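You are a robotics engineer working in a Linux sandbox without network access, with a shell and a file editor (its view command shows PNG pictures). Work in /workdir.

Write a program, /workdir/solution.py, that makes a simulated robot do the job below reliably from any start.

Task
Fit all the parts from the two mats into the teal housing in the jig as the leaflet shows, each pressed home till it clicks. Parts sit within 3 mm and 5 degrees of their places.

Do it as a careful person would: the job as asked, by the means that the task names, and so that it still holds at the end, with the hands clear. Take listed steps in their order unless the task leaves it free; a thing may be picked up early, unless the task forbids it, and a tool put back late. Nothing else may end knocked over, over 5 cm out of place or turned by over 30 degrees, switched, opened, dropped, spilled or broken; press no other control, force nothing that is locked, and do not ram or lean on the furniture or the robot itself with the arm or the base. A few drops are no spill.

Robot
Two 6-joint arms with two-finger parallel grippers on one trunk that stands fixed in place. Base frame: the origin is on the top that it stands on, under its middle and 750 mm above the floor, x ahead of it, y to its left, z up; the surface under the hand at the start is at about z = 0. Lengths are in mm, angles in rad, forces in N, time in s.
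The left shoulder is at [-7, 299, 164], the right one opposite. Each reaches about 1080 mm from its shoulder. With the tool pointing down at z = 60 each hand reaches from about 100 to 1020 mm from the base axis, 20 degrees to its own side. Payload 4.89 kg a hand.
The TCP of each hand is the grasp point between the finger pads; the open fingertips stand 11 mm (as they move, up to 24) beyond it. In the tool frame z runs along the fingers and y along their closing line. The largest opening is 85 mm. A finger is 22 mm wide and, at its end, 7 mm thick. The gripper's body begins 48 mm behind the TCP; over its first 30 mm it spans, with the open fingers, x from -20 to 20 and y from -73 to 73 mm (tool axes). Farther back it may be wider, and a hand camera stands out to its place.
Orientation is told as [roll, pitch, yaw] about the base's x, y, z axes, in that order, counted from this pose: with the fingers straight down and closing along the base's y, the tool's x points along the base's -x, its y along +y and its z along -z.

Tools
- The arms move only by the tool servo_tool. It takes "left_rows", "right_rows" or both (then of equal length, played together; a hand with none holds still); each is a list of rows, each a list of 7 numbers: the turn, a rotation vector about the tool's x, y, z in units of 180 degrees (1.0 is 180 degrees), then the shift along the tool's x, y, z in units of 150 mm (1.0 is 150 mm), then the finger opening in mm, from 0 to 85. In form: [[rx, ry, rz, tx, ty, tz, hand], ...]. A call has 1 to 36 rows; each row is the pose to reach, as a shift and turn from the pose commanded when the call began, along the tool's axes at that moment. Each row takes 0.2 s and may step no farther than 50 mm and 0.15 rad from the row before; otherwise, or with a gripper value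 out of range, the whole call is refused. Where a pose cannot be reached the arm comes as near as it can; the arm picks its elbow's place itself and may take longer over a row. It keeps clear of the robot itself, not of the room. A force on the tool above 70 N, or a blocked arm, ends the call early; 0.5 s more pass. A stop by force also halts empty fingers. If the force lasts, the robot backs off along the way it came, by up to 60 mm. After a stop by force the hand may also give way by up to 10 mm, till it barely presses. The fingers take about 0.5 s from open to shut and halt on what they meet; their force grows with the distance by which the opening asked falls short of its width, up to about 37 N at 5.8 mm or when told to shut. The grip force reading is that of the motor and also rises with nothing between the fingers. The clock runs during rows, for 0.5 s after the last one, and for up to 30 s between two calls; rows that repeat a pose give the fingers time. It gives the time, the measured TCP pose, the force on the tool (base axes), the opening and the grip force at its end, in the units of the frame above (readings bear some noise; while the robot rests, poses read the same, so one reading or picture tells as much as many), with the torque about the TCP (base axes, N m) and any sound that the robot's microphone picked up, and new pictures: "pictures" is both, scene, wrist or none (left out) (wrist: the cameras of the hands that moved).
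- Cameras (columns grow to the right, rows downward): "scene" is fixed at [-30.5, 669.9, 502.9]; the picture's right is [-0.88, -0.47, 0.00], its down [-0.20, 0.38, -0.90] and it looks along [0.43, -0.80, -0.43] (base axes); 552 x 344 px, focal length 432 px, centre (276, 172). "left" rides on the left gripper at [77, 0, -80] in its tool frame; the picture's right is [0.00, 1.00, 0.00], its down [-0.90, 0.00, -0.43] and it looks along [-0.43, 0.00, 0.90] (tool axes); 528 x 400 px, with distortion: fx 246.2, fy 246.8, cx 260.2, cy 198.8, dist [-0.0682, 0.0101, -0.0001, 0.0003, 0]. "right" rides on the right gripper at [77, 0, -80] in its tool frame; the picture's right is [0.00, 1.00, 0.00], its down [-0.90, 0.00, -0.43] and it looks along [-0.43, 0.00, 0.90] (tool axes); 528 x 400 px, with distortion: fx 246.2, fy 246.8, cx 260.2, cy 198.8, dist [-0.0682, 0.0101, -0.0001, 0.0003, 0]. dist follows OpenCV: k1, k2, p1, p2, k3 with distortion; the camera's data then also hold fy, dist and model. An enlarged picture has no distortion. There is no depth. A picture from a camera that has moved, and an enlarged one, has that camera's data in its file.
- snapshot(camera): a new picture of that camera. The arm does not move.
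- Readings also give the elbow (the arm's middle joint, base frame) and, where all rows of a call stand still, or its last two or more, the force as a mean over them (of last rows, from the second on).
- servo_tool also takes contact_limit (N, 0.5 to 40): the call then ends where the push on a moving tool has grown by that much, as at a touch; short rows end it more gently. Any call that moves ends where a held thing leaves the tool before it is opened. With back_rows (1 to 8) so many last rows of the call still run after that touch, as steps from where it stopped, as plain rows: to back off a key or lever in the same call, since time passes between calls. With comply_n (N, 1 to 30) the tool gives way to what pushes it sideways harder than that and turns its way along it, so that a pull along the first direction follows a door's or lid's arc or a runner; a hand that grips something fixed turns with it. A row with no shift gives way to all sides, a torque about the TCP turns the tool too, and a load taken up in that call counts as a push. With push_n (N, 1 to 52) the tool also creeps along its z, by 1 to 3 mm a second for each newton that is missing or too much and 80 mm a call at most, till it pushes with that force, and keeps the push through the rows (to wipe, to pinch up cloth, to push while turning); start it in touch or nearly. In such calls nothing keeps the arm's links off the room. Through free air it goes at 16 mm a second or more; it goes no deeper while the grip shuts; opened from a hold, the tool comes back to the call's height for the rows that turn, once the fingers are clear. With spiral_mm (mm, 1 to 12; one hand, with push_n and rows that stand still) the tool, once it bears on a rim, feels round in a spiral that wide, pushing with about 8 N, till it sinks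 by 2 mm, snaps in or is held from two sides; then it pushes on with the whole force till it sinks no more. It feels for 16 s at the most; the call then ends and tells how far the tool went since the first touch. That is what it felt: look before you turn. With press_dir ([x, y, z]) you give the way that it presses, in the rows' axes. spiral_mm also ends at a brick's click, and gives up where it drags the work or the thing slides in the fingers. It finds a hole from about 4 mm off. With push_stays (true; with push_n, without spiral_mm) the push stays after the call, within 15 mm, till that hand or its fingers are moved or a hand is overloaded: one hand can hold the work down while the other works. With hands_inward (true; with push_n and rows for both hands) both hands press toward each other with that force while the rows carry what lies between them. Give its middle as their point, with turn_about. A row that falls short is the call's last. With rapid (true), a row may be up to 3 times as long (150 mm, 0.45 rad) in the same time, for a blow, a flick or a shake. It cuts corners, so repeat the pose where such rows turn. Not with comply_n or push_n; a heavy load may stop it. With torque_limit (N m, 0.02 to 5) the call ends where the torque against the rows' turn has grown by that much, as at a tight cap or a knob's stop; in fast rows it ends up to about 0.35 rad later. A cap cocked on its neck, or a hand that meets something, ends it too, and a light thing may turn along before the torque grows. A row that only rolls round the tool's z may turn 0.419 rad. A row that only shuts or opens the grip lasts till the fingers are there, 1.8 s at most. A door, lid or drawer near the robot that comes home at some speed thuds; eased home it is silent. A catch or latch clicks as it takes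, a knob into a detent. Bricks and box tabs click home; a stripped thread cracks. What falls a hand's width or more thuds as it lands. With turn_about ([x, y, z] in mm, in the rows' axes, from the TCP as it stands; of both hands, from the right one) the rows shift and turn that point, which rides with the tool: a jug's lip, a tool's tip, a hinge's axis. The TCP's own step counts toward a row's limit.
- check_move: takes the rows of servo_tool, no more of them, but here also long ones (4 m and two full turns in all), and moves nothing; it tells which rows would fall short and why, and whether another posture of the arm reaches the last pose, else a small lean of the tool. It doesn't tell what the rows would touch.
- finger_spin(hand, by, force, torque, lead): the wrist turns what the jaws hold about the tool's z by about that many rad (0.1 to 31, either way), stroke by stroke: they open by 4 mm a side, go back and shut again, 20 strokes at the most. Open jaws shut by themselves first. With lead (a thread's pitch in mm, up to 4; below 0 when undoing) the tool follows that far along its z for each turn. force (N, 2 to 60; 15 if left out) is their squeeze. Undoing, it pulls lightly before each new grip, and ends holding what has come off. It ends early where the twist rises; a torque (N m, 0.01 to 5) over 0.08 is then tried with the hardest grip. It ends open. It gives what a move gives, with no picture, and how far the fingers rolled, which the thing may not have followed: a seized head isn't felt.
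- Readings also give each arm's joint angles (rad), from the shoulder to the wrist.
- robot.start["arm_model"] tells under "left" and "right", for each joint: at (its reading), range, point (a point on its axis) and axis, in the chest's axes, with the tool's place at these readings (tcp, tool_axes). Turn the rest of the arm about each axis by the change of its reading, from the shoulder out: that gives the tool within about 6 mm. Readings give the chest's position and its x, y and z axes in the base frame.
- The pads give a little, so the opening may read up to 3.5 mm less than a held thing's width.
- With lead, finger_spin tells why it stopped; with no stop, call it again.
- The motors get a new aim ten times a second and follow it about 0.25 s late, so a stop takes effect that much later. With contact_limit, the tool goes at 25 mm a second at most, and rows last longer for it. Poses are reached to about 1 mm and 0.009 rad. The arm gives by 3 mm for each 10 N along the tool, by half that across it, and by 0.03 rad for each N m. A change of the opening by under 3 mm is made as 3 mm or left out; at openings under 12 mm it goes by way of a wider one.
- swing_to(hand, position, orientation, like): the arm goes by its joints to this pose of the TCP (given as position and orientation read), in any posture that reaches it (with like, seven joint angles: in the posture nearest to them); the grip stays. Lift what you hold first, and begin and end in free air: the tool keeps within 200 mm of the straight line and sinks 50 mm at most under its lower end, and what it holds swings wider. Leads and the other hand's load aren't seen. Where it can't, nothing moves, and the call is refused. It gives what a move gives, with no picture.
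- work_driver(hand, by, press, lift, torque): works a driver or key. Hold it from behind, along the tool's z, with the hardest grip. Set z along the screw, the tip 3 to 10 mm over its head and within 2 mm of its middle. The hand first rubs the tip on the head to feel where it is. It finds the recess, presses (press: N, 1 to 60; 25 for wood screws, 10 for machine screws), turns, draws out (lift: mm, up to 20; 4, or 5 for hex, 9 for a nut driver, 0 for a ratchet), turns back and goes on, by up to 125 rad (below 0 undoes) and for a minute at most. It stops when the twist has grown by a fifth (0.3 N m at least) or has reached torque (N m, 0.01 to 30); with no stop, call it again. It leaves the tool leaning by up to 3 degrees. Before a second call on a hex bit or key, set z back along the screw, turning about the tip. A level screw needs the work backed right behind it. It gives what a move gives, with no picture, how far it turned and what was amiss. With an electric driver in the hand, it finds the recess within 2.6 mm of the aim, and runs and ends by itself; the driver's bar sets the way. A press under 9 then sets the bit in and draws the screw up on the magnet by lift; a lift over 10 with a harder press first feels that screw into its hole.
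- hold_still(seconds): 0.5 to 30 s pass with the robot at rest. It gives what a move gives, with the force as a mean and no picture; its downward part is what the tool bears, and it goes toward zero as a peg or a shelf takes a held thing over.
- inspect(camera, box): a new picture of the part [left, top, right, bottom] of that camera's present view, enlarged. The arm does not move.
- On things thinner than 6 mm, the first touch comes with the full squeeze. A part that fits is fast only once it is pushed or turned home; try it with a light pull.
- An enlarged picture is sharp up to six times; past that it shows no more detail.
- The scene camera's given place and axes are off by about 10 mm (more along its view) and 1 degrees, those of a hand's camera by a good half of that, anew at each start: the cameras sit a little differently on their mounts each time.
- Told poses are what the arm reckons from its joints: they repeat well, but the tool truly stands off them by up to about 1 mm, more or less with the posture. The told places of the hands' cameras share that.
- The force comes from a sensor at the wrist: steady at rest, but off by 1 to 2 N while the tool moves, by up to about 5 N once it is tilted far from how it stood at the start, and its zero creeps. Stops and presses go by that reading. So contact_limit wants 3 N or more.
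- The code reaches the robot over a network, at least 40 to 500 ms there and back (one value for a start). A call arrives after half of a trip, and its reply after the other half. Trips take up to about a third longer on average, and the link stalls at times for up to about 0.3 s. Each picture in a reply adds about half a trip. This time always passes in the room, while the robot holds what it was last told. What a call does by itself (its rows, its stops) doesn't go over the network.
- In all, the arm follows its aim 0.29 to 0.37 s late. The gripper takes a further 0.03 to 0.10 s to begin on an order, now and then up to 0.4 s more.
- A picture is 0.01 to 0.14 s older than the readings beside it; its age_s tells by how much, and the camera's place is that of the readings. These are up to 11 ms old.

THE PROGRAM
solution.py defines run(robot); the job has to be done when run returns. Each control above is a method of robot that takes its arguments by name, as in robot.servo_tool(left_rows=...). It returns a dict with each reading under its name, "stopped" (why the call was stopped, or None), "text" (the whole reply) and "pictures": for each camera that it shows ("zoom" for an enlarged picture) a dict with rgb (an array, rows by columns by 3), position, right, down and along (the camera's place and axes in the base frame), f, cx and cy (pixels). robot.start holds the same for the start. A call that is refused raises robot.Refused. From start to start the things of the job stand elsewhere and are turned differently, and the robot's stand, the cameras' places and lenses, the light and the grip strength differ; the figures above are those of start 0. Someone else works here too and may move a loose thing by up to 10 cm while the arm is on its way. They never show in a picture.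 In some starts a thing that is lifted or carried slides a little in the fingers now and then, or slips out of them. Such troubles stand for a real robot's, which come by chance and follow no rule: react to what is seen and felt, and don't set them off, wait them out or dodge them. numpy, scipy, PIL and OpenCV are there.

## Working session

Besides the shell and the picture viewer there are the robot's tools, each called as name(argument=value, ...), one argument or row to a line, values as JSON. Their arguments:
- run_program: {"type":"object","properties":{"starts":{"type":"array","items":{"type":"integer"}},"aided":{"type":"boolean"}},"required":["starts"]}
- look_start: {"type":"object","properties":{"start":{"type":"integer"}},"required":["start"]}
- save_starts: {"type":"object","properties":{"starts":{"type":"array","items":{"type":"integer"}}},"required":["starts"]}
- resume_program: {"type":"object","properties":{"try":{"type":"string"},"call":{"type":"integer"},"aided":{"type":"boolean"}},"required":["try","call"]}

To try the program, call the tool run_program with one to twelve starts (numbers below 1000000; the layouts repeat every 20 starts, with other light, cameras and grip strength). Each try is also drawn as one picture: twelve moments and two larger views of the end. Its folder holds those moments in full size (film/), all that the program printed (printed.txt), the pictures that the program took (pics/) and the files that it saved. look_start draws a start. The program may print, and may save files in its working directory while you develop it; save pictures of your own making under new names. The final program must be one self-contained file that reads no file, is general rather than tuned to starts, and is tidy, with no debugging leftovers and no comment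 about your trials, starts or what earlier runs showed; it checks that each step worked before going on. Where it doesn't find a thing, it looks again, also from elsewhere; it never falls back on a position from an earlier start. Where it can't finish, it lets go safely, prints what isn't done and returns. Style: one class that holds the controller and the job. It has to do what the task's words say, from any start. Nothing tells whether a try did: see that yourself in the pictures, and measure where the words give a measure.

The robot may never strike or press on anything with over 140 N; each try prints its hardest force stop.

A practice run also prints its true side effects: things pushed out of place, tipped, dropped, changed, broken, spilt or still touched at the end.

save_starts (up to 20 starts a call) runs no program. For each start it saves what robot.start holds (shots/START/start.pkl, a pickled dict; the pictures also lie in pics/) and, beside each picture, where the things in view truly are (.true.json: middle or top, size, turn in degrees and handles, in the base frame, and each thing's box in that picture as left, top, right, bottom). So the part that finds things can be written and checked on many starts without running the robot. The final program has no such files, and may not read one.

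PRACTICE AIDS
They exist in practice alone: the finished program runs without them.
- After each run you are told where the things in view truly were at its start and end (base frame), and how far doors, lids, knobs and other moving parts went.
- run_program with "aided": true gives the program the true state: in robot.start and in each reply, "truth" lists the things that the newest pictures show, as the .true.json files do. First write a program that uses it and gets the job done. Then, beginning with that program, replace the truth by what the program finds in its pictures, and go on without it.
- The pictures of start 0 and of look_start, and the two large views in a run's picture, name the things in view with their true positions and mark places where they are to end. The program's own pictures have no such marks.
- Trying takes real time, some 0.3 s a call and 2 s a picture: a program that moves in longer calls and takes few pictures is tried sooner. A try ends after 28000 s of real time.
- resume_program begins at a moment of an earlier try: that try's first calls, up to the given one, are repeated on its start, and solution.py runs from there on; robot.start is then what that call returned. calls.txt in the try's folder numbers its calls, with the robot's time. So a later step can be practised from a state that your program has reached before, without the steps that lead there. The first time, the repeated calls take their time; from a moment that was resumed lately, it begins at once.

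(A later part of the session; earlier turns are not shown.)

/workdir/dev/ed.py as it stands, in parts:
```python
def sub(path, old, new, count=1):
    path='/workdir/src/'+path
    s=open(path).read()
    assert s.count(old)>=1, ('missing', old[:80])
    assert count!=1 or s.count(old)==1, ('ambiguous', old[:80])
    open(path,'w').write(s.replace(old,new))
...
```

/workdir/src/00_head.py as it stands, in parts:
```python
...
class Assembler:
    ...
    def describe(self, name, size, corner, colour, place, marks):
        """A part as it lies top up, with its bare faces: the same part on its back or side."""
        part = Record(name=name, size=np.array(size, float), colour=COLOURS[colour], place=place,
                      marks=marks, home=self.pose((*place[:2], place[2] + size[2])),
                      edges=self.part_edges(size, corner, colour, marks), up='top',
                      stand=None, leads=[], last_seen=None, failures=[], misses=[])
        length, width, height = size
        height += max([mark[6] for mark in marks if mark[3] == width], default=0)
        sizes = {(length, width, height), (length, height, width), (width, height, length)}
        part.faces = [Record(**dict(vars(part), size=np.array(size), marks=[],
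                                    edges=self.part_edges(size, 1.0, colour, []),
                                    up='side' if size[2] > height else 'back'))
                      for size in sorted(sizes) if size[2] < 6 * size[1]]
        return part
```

```bash
cd /workdir && sed -n 1,290p src/40_job.py
```

```text
    # ------------------------------------------------------- finding the bench

    def overview(self, hand, y):
        """A wide picture of the table in front of the robot, around this y."""
        self.use(hand)
        point = np.array([280, y, 0])
        if not self.viewpoint(hand, point, 430, 0, 0.15, opening=85):
            return None
        return self.photo(hand, point + self.corners((800, 1000)))

    def find_jig(self):
        """The rough pose of the housing."""
        edges = np.vstack([self.rim(JIG_PLATE, (1, 1, 1)), self.mark_edges('black', JIG_MARKS)])
        middle = np.mean([self.aims[hand][1, 3] for hand in HANDS])
        for y in middle + np.array([0, 300, -300, 600, -600]):
            hand = 'left' if y > -100 else 'right'
            view = self.overview(hand, y)
            if view is None:
                continue
            plane = self.pose((300, y, HOUSING_FLOOR))
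            score, jig = self.search(edges, view, plane, 230, np.pi / 2, finest=0.5)[0]
            self.dbg('jig', score, jig[:3, 3], self.heading(jig))  #DBG
            if score > 0.45 and self.viewpoint(hand, jig[:3, 3], 260, 0, 0.3):
                view = self.photo(hand, self.carry(jig, self.corners(HOUSING, 35)))
                planes = [self.raised(jig, rise) @ self.pose(turn=(0, 0, turn))
                          for rise in (-12, -4, 4, 12) for turn in (0, np.pi)]
                pose, share = self.locate(self.housing_edges(), view, planes, 35, 0.08,
                                          (9, 9, 9, 0.02, 0.02, 0.05))
                self.dbg('housing', share, pose[:3, 3], self.heading(pose))  #DBG
                if share > 0.6:
                    return self.at_height(self.level(pose), HOUSING_FLOOR)
        return None

    def calibrate(self, hand, rough):
        """Find where this hand's camera truly sits and where the hand feels the housing."""
        self.use(hand)
        edges, matches, yaws = self.housing_edges(), [], set()
        for quarter, pitch, ahead, height in ((0, 0.44, 35, 100), (0, 0, 0, 65), (1, 0, 0, 52),
                                              (1, 0, 70, 52), (0, 0, 55, 75), (-1, 0, 70, 52),
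                                              (-1, 0, 0, 52)):
            yaw = self.wrist(hand, rough @ DOWN)[1]
            yaw = (quarter - round(yaw / np.pi * 2)) * np.pi / 2
            goal = rough @ self.pose(turn=(0, 0, yaw)) @ self.upright((ahead, 0, height), 0, pitch)
            if not self.approach(hand, goal, goal[:3, 3] - (0, 0, height), opening=85):
                continue
            view = self.photo(hand, self.carry(rough, self.corners(HOUSING, 14)))
            planes = [self.raised(rough, rise) for rise in range(-21, 22, 3)]
            pose, share = self.locate(edges, view, planes, 35, 0.05, (9, 9, 9, 0.03, 0.03, 0.03))
            self.dbg('  cal', hand, quarter, share, pose[:3, 3])  #DBG
            if share > 0.6:
                matches.append(self.match(edges, view, pose, 2))
                yaws.add(quarter)
        if len(matches) < 3 or len(yaws) < 2:
            return

        def adjust(floor, doubt):
            def residuals(state):
                slips = state[13:].reshape(-1, 3)
                misfits = [self.misfit(match, rough @ self.pose(state[7:10] + slip, state[10:13]),
                                       state[:7]) for match, slip in zip(matches, slips)]
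                priors = [*(30 * slips.ravel()), 3000 * state[6], (state[9] - floor) / doubt]
                return np.concatenate(misfits + [priors])

            state = np.zeros(13 + 3 * len(matches))
            for tolerances in ((1e3, 1e3, 30), (10, 3, 3)):
                state = self.solve(residuals, state, tolerances)
            self.offsets[hand] = state[:7]
            self.housings[hand] = rough @ self.pose(state[7:10], state[10:13])
            self.dbg('  offsets', state[:3], state[3:7] * 1000, self.housings[hand][:3, 3], state[10:13] * 1000, np.median(np.abs(residuals(state))), np.abs(state[13:]).max())  #DBG

        adjust(0, 1.0)
        floor = self.feel_floor(hand)
        if floor is not None:
            adjust(floor - rough[2, 3], 0.003)

    def feel_floor(self, hand):
        """Touch the housing's floor in its largest pocket; gives its height."""
        def fingertips():
            return self.carry(self.tool(hand), self.finger_points(0))[:, 2].min()

        pocket = max(self.parts, key=lambda part: part.size[:2].prod())
        point = self.carry(self.housings[hand], pocket.place)
        goal = self.upright(point + (0, 0, self.tip(0) + 12), self.heading(self.aims[hand] @ DOWN))
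        if not self.approach(hand, goal, point + (0, 0, 12), opening=0):
            return None
        self.lift(hand, point[2] + 4 - fingertips(), stride=5)
        self.lift(hand, -8, stride=0.4, contact_limit=4)
        self.dbg('  touch', self.tool(hand), fingertips(), self.force(hand))  #DBG
        floor = fingertips() if self.reading['stopped'] else None
        self.lift(hand, 30)
        return floor

    def scan(self, point, height=420):
        """Detailed pictures of the table around a point, to look for parts in; one or none."""
        point, tile = np.array([*point[:2], SUPPORTS[0]]), height * np.array([0.41, 0.48])
        for hand in self.hands_for(point):
            self.use(hand)
            if self.viewpoint(hand, point, height, 0, 0.1, opening=85):
                view = self.stitch([self.photo(hand, point + shift + self.corners(tile, 5))
                                    for shift in self.corners(tile)])
                view.point, view.extent = point, 0.45 * height
                self.dbg_scan(view)  #DBG
                return [view]
        return []

    def scan_mats(self):
        """Find the blue mats beside the housing, and scan them and the bench between them."""
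        y = self.jig[1, 3]
        for side in (1, -1):
            plane = self.pose((280, y + 230 * side, SUPPORTS[1]))
            view = self.overview(self.hands_for(plane[:3, 3])[0], plane[1, 3])
            if view is not None:
                image, covered = self.flatten(view, plane, 120, 0.5)
                blue = covered & (image[..., 2] > 1.6 * image[..., 0] + 10)
                _, _, stats, middles = cv2.connectedComponentsWithStats(blue.astype(np.uint8))
                if len(stats) > 1:
                    middle = middles[1 + stats[1:, cv2.CC_STAT_AREA].argmax()]
                    plane = plane @ self.pose((*(2 * (middle - 120)), 0))
            self.dbg('mat', plane[:3, 3])  #DBG
            self.scans += self.scan(plane[:3, 3])
        for part in self.parts:
            part.leads = self.leads(part, self.scans)
            if part.leads:
                part.stand = part.leads[0].pose
        self.scans += self.scan(self.jig[:3, 3], 520)

    def strain(self, hand, point):
        """How far a point is outside the hand's easy reach."""
        radius = np.linalg.norm(point[:2] - self.base(hand))
        return abs(radius - np.clip(radius, *REACH))

    def hands_for(self, *points):
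        """The calibrated hands, the one that reaches these points most easily first."""
        return sorted(self.housings, key=lambda hand: (
            sum(self.strain(hand, point) for point in points),
            np.linalg.norm(points[0][:2] - self.base(hand))))

    def free_spots(self):
        """Places on the bench that are bare, near the jig and in reach of both hands."""
        spots = []
        for view in self.scans:
            image, covered = self.flatten(view, self.pose(view.point - (0, 0, 8)), 110, 0.5)
            busy = cv2.morphologyEx(image, cv2.MORPH_GRADIENT, np.ones((3, 3))).max(2)
            busy = cv2.dilate(np.where(covered, busy, 255), np.ones((35, 35)))
            for row, column in product(range(20, 201, 10), repeat=2):
                spot = view.point + (2 * column - 220, 2 * row - 220, 0)
                cost = busy[row, column] + 0.1 * np.linalg.norm(spot - self.jig[:3, 3])
                spots.append((cost + sum(self.strain(hand, spot) for hand in self.housings), spot))
        return [spot for _, spot in sorted(spots, key=lambda item: item[0])[:20]]

    # ----------------------------------------------------------- finding parts

    def look_at(self, hand, part, guesses, extent, sweep, needed, leaning=False):
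        """Locate a part from close above, or on a slant if glare leaves a doubt; else None."""
        guess, tilt = guesses[0], 0.12 if leaning else 0.02
        height = max(TRAVEL + 80 - guess[2, 3], 1.6 * np.linalg.norm(part.size[:2]) + 19)
        for slant, turn in ((0.08, 0), (0.4, 0), (0.4, 2)):
            yaw = self.heading(self.aims[hand] @ DOWN) + turn
            if not self.viewpoint(hand, guess[:3, 3], height, yaw, slant=slant):
                part.failures.append(hand)
                break
            view = self.photo(hand, self.carry(guess, self.corners(part.size, 0.8 * extent)))
            pose, share = self.locate(part.edges, view, guesses, extent, sweep,
                                      (3, 3, 0.7, tilt, tilt, 0.1), 6 if leaning else 1)
            self.dbg_look('  look', part, view, pose, share)  #DBG
            if share > needed and (part.up == 'top' or self.coloured(part, view, pose)):
                return Record(hand=hand, part=part, pose=pose, view=view)
            if share < needed - 0.2:
                break
        return None

    def leads(self, part, scans, leans=()):
        """Where the top of a part seems to be in some scans, but for where others are fitted."""
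        taken = [self.carry(self.jig, other.place) for other in self.parts
                 if other.name in self.fitted
                 and np.hypot(*np.subtract(other.place, part.place)[:2]) > 8]
        peaks = self.distinct([
            (score, pose) for view in scans for lean in ((0, 0, 0), *leans) for score, pose in
            self.search(part.edges, view, self.pose(view.point + (0, 0, part.size[2]), lean),
                        view.extent, np.pi, 5, 420 / view.extent)
            if all(np.hypot(*(pose[:2, 3] - place[:2])) > 4 for place in taken)], 5)
        self.dbg('  peaks', part.name, *['%.2f(%d,%d,%d)' % (s, *p[:2, 3], np.degrees(self.lean(p))) for s, p in peaks])  #DBG
        return [Record(part=part, pose=pose, score=score) for score, pose in peaks
                if score > max(0.4, 0.75 * peaks[0][0])]

    def bare_leads(self, part, scans):
        """Where a part seems to lie overturned: patches of its colour that weren't there before."""
        leads = []
        for face, view in product(part.faces, scans):
            start = self.pose((*view.point[:2], SUPPORTS[1] + face.size[2]))
            for score, pose in self.search(face.edges, view, start, view.extent, np.pi / 2, 15,
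                                           420 / view.extent):
                if score > 0.5 and self.coloured(face, view, pose):
                    before = max(self.search(face.edges, old, pose, 5, 0)[0][0]
                                 for old in self.scans)
                    if before < 0.75 * score:
                        leads.append(Record(part=face, pose=pose, score=score - 0.1 - before / 5))
        leads = sorted(leads, key=lambda lead: -lead.score)[:4]
        self.dbg('  bare', *['%.2f(%d,%d)%s' % (l.score, *l.pose[:2, 3], l.part.size) for l in leads])  #DBG
        return leads

    def follow(self, leads, leans=()):
        """Check leads from close up, the best first, until one of them is the part."""
        for lead in sorted(leads, key=lambda lead: -lead.score):
            part = lead.part
            hands = self.hands_for(lead.pose[:3, 3], self.carry(self.jig, part.place))
            hand = min(hands, key=part.failures.count)
            self.use(hand)
            turns = (0, np.pi) if leans and part.up == 'top' else (0,)
            guesses = [self.at_height(self.level(lead.pose), bottom + part.size[2])
                       @ self.pose(turn=(0, 0, turn)) @ self.pose(turn=lean) for turn in turns
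                       for lean in ((0, 0, 0), *leans) for bottom in (*SUPPORTS, 7, 16, 20)]
            found = self.look_at(hand, part, guesses, 12, 0.25, 0.78, bool(leans))
            if found:
                found.pose = self.rested(part, found.pose)
                return found
        return None

    def find(self, part):
        """Look for a part where it should be, then close around there, then all over the bench."""
        found, fresh = self.follow(part.leads), part.last_seen is None
        if fresh and part.leads:
            part.last_seen = part.leads[0].pose[:3, 3]
        middle = self.jig[:3, 3]
        places = [part.last_seen, *(view.point for view in self.scans)]
        places += [middle + (x, y, 0) for y in (130, -130, 330, -330) for x in (-150, 60)]
        for place, height, leans in [(part.last_seen, 190, LEANS), *product(places, [420], [()])]:
            if not found and place is not None:
                scans = self.scan(place, height)
                found = self.follow(self.leads(part, scans, leans) + self.bare_leads(part, scans),
                                    leans)
        if found:
            bottom = found.pose[2, 3] - part.size[2]
            if fresh and found.part is part and not self.lean(found.pose) and 7 < bottom < 15:
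                part.stand = self.raised(found.pose, SUPPORTS[0] - bottom)
            part.leads, part.last_seen = [], found.pose[:3, 3]
        return found

    def rested(self, part, pose):
        """The pose made level, unless the part clearly leans."""
        limit = max(0.05, (2.4 if part.up == 'top' else 6) / np.linalg.norm(part.size[:2]))
        return pose if self.lean(pose) > limit else self.level(pose)

    @staticmethod
    def on_stand(part, pose):
        return (part.stand is not None and np.abs(pose - part.stand)[:3, :3].max() < 0.05
                and np.hypot(*(pose - part.stand)[:2, 3]) < 1.5)

    # ---------------------------------------------------------- handling parts

    def choose_grip(self, found):
        """The best grip with which the hand gets to the part, or None.

        The hand must get to its home as well, unless it is overturned or no hand manages both.
        """
        hand, part = found.hand, found.part
        direct = part.up == 'top' and not set(self.housings) <= set(part.failures)
        frames = (found.pose, self.housings[hand] @ part.home)[:1 + direct]

        def effort(grip):
            twist = max(abs(self.wrist(hand, frame @ grip.grasp)[1]) for frame in frames)
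            misses = sum(np.exp(-np.linalg.norm((grip.grasp - miss.grasp)[:2, 3]) / 15)
                         for miss in part.misses if miss.width == grip.width)
            onward = np.cos(self.heading(found.pose @ grip.grasp @ DOWN) - self.tipping_yaw)
            return (grip.cost + 0.1 * twist + 10 * (twist > 2.9) + 5 * misses
                    - 5 * onward * (part.up == 'side'))

        self.move(hand, opening=part.size[:2].min() + 8, pause=2)
        grips = sorted(self.grips(part, hand, found.pose), key=effort)[:120]
        for spare, grip in product(SPARES, grips):
            if self.plan(hand, *(frame @ grip.grasp for frame in frames), spare=spare):
                self.dbg('  cost', grip.cost, 'direct', direct, 'spare', spare)  #DBG
                grip.direct = direct
                return grip
        part.failures.append(hand)
        return None

    def look_again(self, found):
        """Take a second, slanting look at a part, which tells its height; gives its pose."""
        hand, part, pose = found.hand, found.part, found.pose
        first = self.eye(found.view)[0][:3, 3] - pose[:3, 3]
        starts = [self.pose(first / first[2] * rise) @ pose for rise in np.arange(-10, 11, 2)]
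        view = self.photo(hand, np.vstack([self.carry(start, self.corners(part.size, 3))
                                           for start in starts]))
        tilt = 0.01 if self.on_stand(part, pose) else 0.04
        seen, share = self.locate(part.edges, view, starts, 2.5, 0.03,
                                  (1, 1, 0.3, tilt, tilt, 0.02), 4)
        self.dbg_look('  again', part, view, seen, share)  #DBG
        if share < 0.6:
            return None
```

```bash
cd /workdir && sed -n 290,560p src/40_job.py; cat src/80_debug.py src/90_tail.py
```

```text
            return None
        second = self.eye(view)[0][:3, 3] - seen[:3, 3]
        rays = np.c_[first / first[2], second / second[2]]
        parallax, apart = rays[:, 0] - rays[:, 1], seen[:3, 3] - pose[:3, 3]
        doubt = (parallax @ parallax / 0.3 ** 2 + 1 / 3 ** 2) ** -0.5
        rise = parallax @ (apart - apart[2] * rays[:, 1]) * (doubt / 0.3) ** 2 - apart[2]
        seen = self.rested(part, seen)
        floor = self.housings[hand][2, 3] - HOUSING_FLOOR
        gap = min(np.add(SUPPORTS, floor + part.size[2] - seen[2, 3] - rise), key=abs)
        self.dbg('  support', seen[2, 3] + rise - part.size[2], gap, doubt, np.degrees(self.lean(seen)))  #DBG
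        if abs(gap) < 3.5 * doubt and not self.lean(seen):
            rise += gap * doubt ** 2 / (doubt ** 2 + 0.16)
        return self.pose(rays[:, 1] * rise) @ seen

    def pick(self, found):
        """Take a part up; tells whether it is in the hand."""
        hand, part, grip = found.hand, found.part, self.choose_grip(found)
        if not grip:
            return False
        width, height = grip.width, TRAVEL + 60 * self.lean(found.pose)
        above = self.at_height(found.pose @ grip.grasp, height)
        pose = self.look_again(found) if self.travel(hand, [above], opening=width + 8) else None
        if pose is not None:
            astray = not self.on_stand(part, pose)
            goal = self.raised(pose @ grip.grasp, -astray * min(3, 0.5 + len(part.misses)))
            self.dbg('  grasp', grip.grasp @ DOWN, width)  #DBG
            self.move(hand, self.at_height(goal, height - 8))
            grounded = not self.move(hand, goal, stride=2, contact_limit=4)
            if not grounded:
                self.settle(hand, goal, 0.4)
            grip.grasp = np.linalg.inv(pose) @ self.tool(hand)
            self.dbg('  bite', self.bite(part, grip.grasp, width), grounded, self.force(hand))  #DBG
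            if self.bite(part, grip.grasp, width) > -0.5:
                # A thin part that the pads only just reach is squeezed out by a firm grip.
                squeeze = 3 if astray and part.size[2] < 2 else 4.5
                push = {'push_n': 2} if grounded else {}
                self.move(hand, opening=width + 2, pause=4 * grounded, **push)
                self.move(hand, opening=width - squeeze, pause=2, **push)
                self.dbg('  grip', self.reading[hand + '_opening'], self.reading[hand + '_gripper_force'], self.reading[hand + '_contact_force'], 'c%d' % self.robot.calls)  #DBG
                self.held = grip
            self.move(hand, self.at_height(self.aims[hand], height), stride=5)
        if not self.holding():
            part.misses.append(grip)
            self.let_go()
        return self.held is not None

    def holding(self):
        held = self.held
        return (held is not None and abs(self.reading[held.hand + '_opening'] - held.width) < 3.6
                and self.reading[held.hand + '_gripper_force'] > 1.5)

    def let_go(self):
        """Open the hand; whatever it still holds is first lowered on to what lies below."""
        if self.held is not None:
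            hand = self.held.hand
            if self.holding():
                fingers = self.carry(self.aims[hand], self.finger_points(self.held.width))
                self.lift(hand, -1 - fingers[:, 2].min(), stride=2, contact_limit=4)
            self.move(hand, opening=self.held.width + 5, pause=2)
            self.held = None

    def set_aside(self, part, face):
        """Put the held part down at a free spot, tipping it over if it isn't top up."""
        hand, pitch = self.held.hand, self.held.pitch if face.up == 'top' else TIPPED
        height = TRAVEL + part.size.max() / 2
        self.move(hand, self.at_height(self.aims[hand], height), stride=25)
        goals = [self.upright((*spot[:2], height), turn + self.wrist(hand, self.pose(spot))[0], pitch)
                 for spot in self.free_spots() for turn in (0, 0.7, -0.7, 1.4, -1.4)]
        if self.holding():
            self.travel(hand, goals, stride=25)
        self.let_go()
        self.dbg('  aside', self.tool(hand)[:3, 3], np.degrees(self.heading(self.aims[hand] @ DOWN)), np.degrees(self.lean(self.aims[hand])), 'c%d' % self.robot.calls)  #DBG
        self.tipping_yaw = self.heading(self.aims[hand] @ DOWN)
        part.last_seen = self.carry(self.tool(hand), (0, 0, 15))
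        part.failures.clear()
        part.misses.clear()
        self.move(hand, self.raised(self.aims[hand] @ self.pose((0, 0, -40)), 10), stride=8)

    def look_in_hand(self, part, held):
        """Measure how the part sits between the fingers; tells whether it was seen."""
        hand = held.hand
        expected = self.tool(hand) @ np.linalg.inv(held.grasp)
        view = self.photo(hand, self.carry(expected, self.corners(part.size, 5)))
        expected = view.tool @ np.linalg.inv(held.grasp)
        spread = (0.4, 0.4, 0.3, 0.02, 0.02, 0.02)
        pose, _ = self.locate(part.edges, view, [expected], 6, 0.1, spread)
        pose, share = self.refine(part.edges, view, pose, spread, expected)
        self.dbg_look('  inhand', part, view, pose, share, expected)  #DBG
        if share > 0.5:
            held.grasp = np.linalg.inv(pose) @ view.tool
        return share > 0.5

    def set_down(self, part):
        """Carry the held part over its place and let it go just above; tells whether it did."""
        held, hand = self.held, self.held.hand
        home = self.housings[hand] @ part.home
        relief = self.padded(self.relief, 1.0)

        def goal(rise):
            height = self.drop_height(part, held.grasp, held.width, relief)
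            return self.raised(home, height + rise) @ held.grasp

        arrived = self.travel(hand, [goal(9)] * 2, stride=25) and self.holding()
        if arrived:
            self.look_in_hand(part, held)
            self.move(hand, goal(9))
            self.move(hand, goal(0), stride=2, contact_limit=5)
            self.dbg('  lower', self.drop_height(part, held.grasp, held.width, relief), self.reading['stopped'])  #DBG
            if self.holding():
                self.settle(hand, goal(0), 0.25)
            self.dbg('  release', np.linalg.inv(home) @ self.tool(hand) @ np.linalg.inv(held.grasp), self.reading[hand + '_contact_force'])  #DBG
            self.move(hand, opening=held.width + 5, pause=2)
            self.held = None
        self.let_go()
        part.last_seen = self.tool(hand)[:3, 3]
        return arrived

    def look_in_housing(self, hand, part):
        """Locate a part at or near its place, with its error and its corners' worst miss."""
        home = self.housings[hand] @ part.home
        rest = self.raised(home, REST_HEIGHT)
        found = self.look_at(hand, part, [rest], 9, 0.3, 0.6)
        if found:
            found.error = np.linalg.inv(home) @ found.pose
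            corners = self.corners(part.size)
            found.miss = np.hypot(*(self.carry(found.error, corners) - corners).T[:2]).max()
            self.dbg('  lies', found.error, 'miss', found.miss)  #DBG
        return found

    def hover(self, hand, pose, options):
        """Bring the fingertips over a part by the easiest poke; gives the tool's goal on it."""
        twist = self.wrist(hand, self.aims[hand])[1]
        options = sorted(options, key=lambda option: option[0] + 0.1 * abs(
            self.wrist(hand, pose @ option[1])[1] - twist))
        for spare, (_, poke, opening) in product(SPARES, options):
            goal = pose @ poke
            route = self.plan(hand, goal, spare=spare)
            if route:
                self.dbg('  poke', poke[:3, 3], self.lean(poke), opening)  #DBG
                route[-1] = self.raised(goal, 12)
                return goal if self.move(hand, *route, pause=1, opening=opening) else None
        return None

    def slide(self, part, found, wiggle):
        """Slide a part that lies askew into its place under the lightly pressing fingertips."""
        hand, pose = found.hand, self.level(found.pose)
        home = self.housings[hand] @ part.home
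        error, ahead = self.level(found.error), 0
        if part.size[0] > 5 * part.size[1] and abs(self.heading(error)) > 0.03:
            ahead = np.copysign(0.3 * part.size[0], self.heading(error) * error[1, 3])
        goal = self.hover(hand, pose, self.pokes(part, part.home @ error, (0, 12, 24, 36), ahead))
        if goal is None:
            return
        self.move(hand, self.raised(goal, 2 + 12 * self.lean(found.pose)), stride=3, contact_limit=4)
        self.move(hand, pause=4, push_n=3)
        start = np.linalg.inv(pose) @ self.aims[hand]
        home = self.at_height(self.level(home), pose[2, 3])
        ring = [(np.cos(angle), np.sin(angle), 0) for angle in np.arange(7) * np.pi / 3]
        sway = 2 / np.linalg.norm(part.size[:2])
        shifts = [self.pose(wiggle * np.array(step), (0, 0, wiggle * sway * (-1) ** index))
                  for index, step in enumerate(ring if wiggle else [])]
        self.move(hand, *(home @ shift @ start for shift in (np.eye(4), *shifts, np.eye(4))),
                  stride=1.5, swing=0.02, pause=1, push_n=3)
        self.dbg('  slid', np.linalg.inv(home @ start) @ self.tool(hand), np.array(self.reading[hand + '_contact_force']), self.reading.get('heard', ''))  #DBG
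        self.lift(hand, 15, stride=4)

    def press(self, hand, part):
        """Press on a part with the shut fingers until it clicks or the force gets too high."""
        goal = self.hover(hand, self.housings[hand] @ part.home, self.pokes(part, part.home))
        if goal is None:
            return
        above = self.raised(goal, REST_HEIGHT + 2.5)
        self.move(hand, above, stride=3)
        self.settle(hand, above, 0.5)
        idle = self.force(hand)
        trace = []  #DBG
        for _ in range(14):
            self.lift(hand, -1.5, stride=0.75)
            trace.append('%.1f:%.0f%s' % (self.tool(hand)[2, 3] - goal[2, 3], self.force(hand) - idle, self.reading.get('heard', '')))  #DBG
            if self.clicked or self.force(hand) - idle > 27:
                break
        self.dbg('  press', *trace, 'c%d' % self.robot.calls)  #DBG
        self.lift(hand, 25, stride=5)

    def seat(self, hand, part):
        """Set right a part that lies at its place and press it; tells whether it is home."""
        tolerance, wiggle = 1.4, 0
        part.failures.append('seat')
        for _ in range(9):
            found = self.look_in_housing(hand, part)
            if not found or self.clicked and found.miss < 3:
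                break
            self.clicked = False
            if found.miss > tolerance or wiggle:
                self.slide(part, found, wiggle)
                tolerance += 0.3
                if not wiggle:
                    continue
            if not self.clicked:
                self.press(hand, part)
            wiggle = 1.0
        return self.clicked

    def bring(self, part, found):
        """Get a part to its place, or a step nearer to that; tells whether it is there."""
        if found.part is part and 'seat' not in part.failures[-1:]:
            error = np.linalg.inv(self.housings[found.hand] @ part.home) @ found.pose
            if np.linalg.norm(error[:2, 3]) < 8 and np.linalg.norm(self.turn_of(error)) < 0.3:
                return True
        if self.pick(found):
            if self.held.direct:
                return self.set_down(part)
            self.set_aside(part, found.part)
        return False

    def fit(self, part):
        """Bring a part home, starting over from wherever it lies after a mishap."""
        self.clicked = False
        for _ in range(14):
            found = self.find(part)
            if not found:
                break
            if self.bring(part, found) and self.seat(found.hand, part):
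                return True
        return False

    def prepare(self):
        """Find the housing and the mats; tells whether a hand can work there."""
        self.jig = self.find_jig()
        if self.jig is not None:
            for hand in sorted(HANDS, key=lambda hand: hand in self.parked):
                self.calibrate(hand, self.jig)
        if self.housings:
            self.scan_mats()
            self.dbg_state()  #DBG
        return bool(self.housings)

    def run(self):
        try:
            for part in self.parts if self.prepare() else []:
                self.dbg('==', part.name, self.reading['clock'], 'c%d' % self.robot.calls)  #DBG
                if not self.fit(part):
                    self.dbg('RESULT', part.name, False)  #DBG
                    self.stamp_part(self.relief, part)  #DBG
                    continue  #DBG
                    break
                self.dbg('RESULT', part.name, True)  #DBG
                self.fitted.append(part.name)
                self.stamp_part(self.relief, part)
        except self.robot.Refused as refusal:
            print('The robot refused a move:', refusal)
        self.let_go()
        for hand in HANDS:
            self.park(hand)
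        missing = [part.name for part in self.parts if part.name not in self.fitted]
        print('Not fitted: ' + ', '.join(missing) if missing else 'All parts clicked home.')

    dbg_pictures = 0

    def dbg(self, *items):
        out = []
        with np.printoptions(precision=2, suppress=True):
            for x in items:
                if isinstance(x, np.ndarray) and x.shape == (4, 4):
                    x = '%s deg%s' % (x[:3, 3].round(2), np.degrees(self.turn_of(x)).round(1))
                elif isinstance(x, (float, np.floating)):
                    x = '%.2f' % x
                out.append(str(x))
        with open('log.txt', 'a') as f:
            print(*out, file=f)

    def dbg_move(self, hand, piece):
        r = self.reading
        extra = {k: v for k, v in r.items() if not k.startswith(('left', 'right', 'chest')) and k not in ('stops so far', 'text', 'clock', 'stopped', 'pictures', 'truth')}
        if r['stopped'] or (extra and extra != {'heard': 'snap'}):
            self.dbg('    !', 'c%d' % self.robot.calls, (r['stopped'] or '')[:75], {k[:40]: str(v)[:90] for k, v in extra.items() if not k.startswith('stopped')})

    def dbg_scan(self, view):
        import pickle
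        pickle.dump(Record(**{**vars(view), 'image': view.image.astype(np.uint8), 'offset': self.offsets[view.hand]}), open('scan%03d.pkl' % self.dbg_pictures, 'wb'))

    def dbg_state(self):
        import pickle
        pickle.dump(dict(start=self.robot.start, offsets=self.offsets, housings=self.housings, jig=self.jig), open('state.pkl', 'wb'))

    def dbg_look(self, tag, part, view, pose, share, expected=None):
        import pickle
        self.dbg(tag, '#%d c%d' % (view.number, self.robot.calls), share, pose if expected is None else np.linalg.inv(expected) @ pose)
        d = {k: v for k, v in vars(view).items() if k not in ('image', 'rgb')}
        pickle.dump(dict(d, png=cv2.imencode('.png', view.rgb)[1], offset=self.offsets[view.hand], part=part.name, size=part.size, up=part.up, pose=pose, tag=tag.strip(), share=share, expected=expected, housing=self.housings.get(view.hand)), open('v%03d.pkl' % view.number, 'wb'))


class Counted:
    def __init__(self, robot, start=None, calls=0):
        self.real, self.start, self.calls, self.Refused = robot, start or robot.start, calls, robot.Refused

    def __getattr__(self, name):
        self.calls += 1
        return getattr(self.real, name)


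def restore(robot, run, call, fitted, active=None):
    import pickle, glob
    run = sorted(glob.glob('/workdir/runs/%s*' % run))[0]
    state = pickle.load(open(run + '/state.pkl', 'rb'))
    self = Assembler(Counted(robot, state['start'], call))
    self.reading = robot.start
    self.aims = {hand: self.tool(hand) for hand in HANDS}
    self.openings = {hand: min(85.0, self.reading[hand + '_opening']) for hand in HANDS}
    self.offsets, self.housings, self.jig = (state[k] for k in ('offsets', 'housings', 'jig'))
    self.parked = {h for h in HANDS if self.aims[h][2, 3] > 600 and self.aims[h][0, 3] < 100}
    for f in sorted(glob.glob(run + '/scan*.pkl'))[:3]:
        view = pickle.load(open(f, 'rb'))
        view.image = view.image.astype(np.float32)
        self.scans.append(view)
    for part in self.parts:
        part.leads = self.leads(part, self.scans[:2])
        part.stand = part.leads[0].pose if part.leads else None
    for part in self.parts[:fitted]:
        self.fitted.append(part.name)
        self.stamp_part(self.relief, part)
    return self, {part.name: part for part in self.parts}


def run(robot):
    robot = Counted(robot)  #DBG
    Assembler(robot).run()
```

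```bash
cd /workdir && cat dev/ed.py dev/drops.py dev/fails.py dev/face2.py; ls runs | tail -30
```

```text
def sub(path, old, new, count=1):
    path='/workdir/src/'+path
    s=open(path).read()
    assert s.count(old)>=1, ('missing', old[:80])
    assert count!=1 or s.count(old)==1, ('ambiguous', old[:80])
    open(path,'w').write(s.replace(old,new))
def method(path, name, text):
    """replace a whole method (with decorators) by text ('' deletes it)"""
    import re
    path='/workdir/src/'+path
    L=open(path).read().split('\n')
    i=[k for k,l in enumerate(L) if l.startswith('    def %s('%name)]
    assert len(i)==1,(name,i)
    a=b=i[0]
    while L[a-1].startswith('    @'): a-=1
    b+=1
    while b<len(L) and (L[b].startswith('        ') or L[b]==''): b+=1
    L[a:b]=(text.strip('\n').split('\n')+['']) if text else []
    open(path,'w').write('\n'.join(L))
import sys,glob,re
for run in sorted(glob.glob('/workdir/runs/%s*'%sys.argv[1])):
    txt=open(run+'/log.txt').read()
    if 'DROP' not in txt: continue
    print('##',run[-14:])
    for blk in txt.split('\n== ')[1:]:
        name=re.match(r'[a-z\- ]+',blk).group().strip()
        ok='True' in (re.findall(r'RESULT.*',blk) or ['?'])[0]
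        if ok and len(sys.argv)<3: continue
        out=[]
        m=re.search(r'DROP \[(.*?)\].*(c\d+)',blk)
        if m: out.append('@'+','.join('%d'%float(x) for x in m.group(1).split()[:2])+m.group(2))
        for l in blk.split('DROP')[-1].split('\n')[1:]:
            w=l.replace('[',' ').replace(']',' ').split()
            if not w: continue
            if w[0]=='peaks': out.append('|P'+(re.findall(r'\d\.\d\d',l) or [''])[0][1:])
            elif w[0]=='look': out.append('L%s'%w[3][1:] if float(w[3])<1 else 'L1'); out[-1]+=w[1] if len(out)<4 else ''
            elif w[0]=='again': out.append('A'+w[3][1:])
            elif w[0]=='support': out.append('z%.1f'%float(w[1]))
            elif w[0]=='bite': out.append('b%.1f'%float(w[1]))
            elif w[0]=='grasp': out.append('w%s'%w[-1][:-3])
            elif w[0]=='grip': out.append('g%s/%s'%(w[1][:-1],w[2][:-3]))
            elif w[0]=='!' and 'left the' in l: out.append('LEFT')
            elif w[0] in('release','slid','press'): out.append(w[0][:3])
        print(' ',name,'OK' if ok else '',' '.join(out)[:200])
import sys,glob,re,pickle,cv2,numpy as np
# montage of the first close scan after the drop for each failed part
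tiles=[]
for run in sorted(glob.glob('/workdir/runs/%s*'%sys.argv[1])):
    txt=open(run+'/log.txt').read()
    for blk in txt.split('\n== ')[1:]:
        name=re.match(r'[a-z\- ]+',blk).group().strip()
        if 'True' in (re.findall(r'RESULT.*',blk) or ['?'])[0]: continue
        if len(sys.argv)>2 and not re.search(sys.argv[2],name): continue
        m=re.search(r'look #(\d+)',blk.split('DROP')[-1])
        if not m: continue
        d=pickle.load(open(run+'/v%03d.pkl'%int(m.group(1)),'rb'))
        im=cv2.imdecode(d['png'],1)[...,::-1].copy()
        im=cv2.resize(im,(264,200),interpolation=cv2.INTER_AREA)
        cv2.putText(im,run.split('start')[-1]+' '+name[:12]+' #'+m.group(1),(3,14),0,0.5,(0,255,255),1)
        tiles.append(im)
while len(tiles)%7: tiles.append(0*tiles[0])
cv2.imwrite('/workdir/dev/a.png',np.vstack([np.hstack(tiles[i:i+7]) for i in range(0,len(tiles),7)]))
exec(open('/workdir/dev/fscan.py').read().split("if __name__")[0])
A.dbg=lambda *a:None
for p in A.parts: print(p.name,[(f.up,tuple(f.size)) for f in p.faces])
for name,v in cases('035'):
    part=PT[name]; t=time.time()
    A.scans=[]; A.jig=v.jig
    for f in sorted(glob.glob(v.run+'/scan*.pkl'))[:2]:
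        o=pickle.load(open(f,'rb')); o.image=o.image.astype(np.float32); A.scans.append(o); A.offsets[o.hand]=o.offset
    L=A.bare_leads(part,[v])
    print(v.tag.ljust(22),'%.0fs'%(time.time()-t),' | '.join('%s %.2f (%d,%d)'%(l.part.up,l.score,*l.pose[:2,3]) for l in L))
A.housings={'left':A.jig,'right':A.jig}
print(np.array(A.free_spots()).round(), A.jig[:3,3])
031_start29
031_start31
031_start32
031_start34
031_start35
031_start37
032_start22
033_start22
034_start19
034_start20
034_start31
034_start35
035_start1
035_start10
035_start11
035_start12
035_start2
035_start3
035_start4
035_start5
035_start6
035_start7
035_start8
035_start9
036_start1
036_start2
036_start3
036_start4
036_start6
036_start7
```

```bash
cd /workdir && python3 - <<'EOF'
exec(open('dev/ed.py').read())
sub('00_head.py',"size=np.array(size), marks=[],","size=np.array(size, float), marks=[],")
sub('40_job.py',"cost = busy[row, column] + 0.1 * np.linalg.norm(spot - self.jig[:3, 3])","cost = max(busy[row, column], 20) + 0.15 * np.linalg.norm(spot - self.jig[:3, 3])")
EOF
dev/build.sh dev/e3.py
```

```text
1420 solution.py
```

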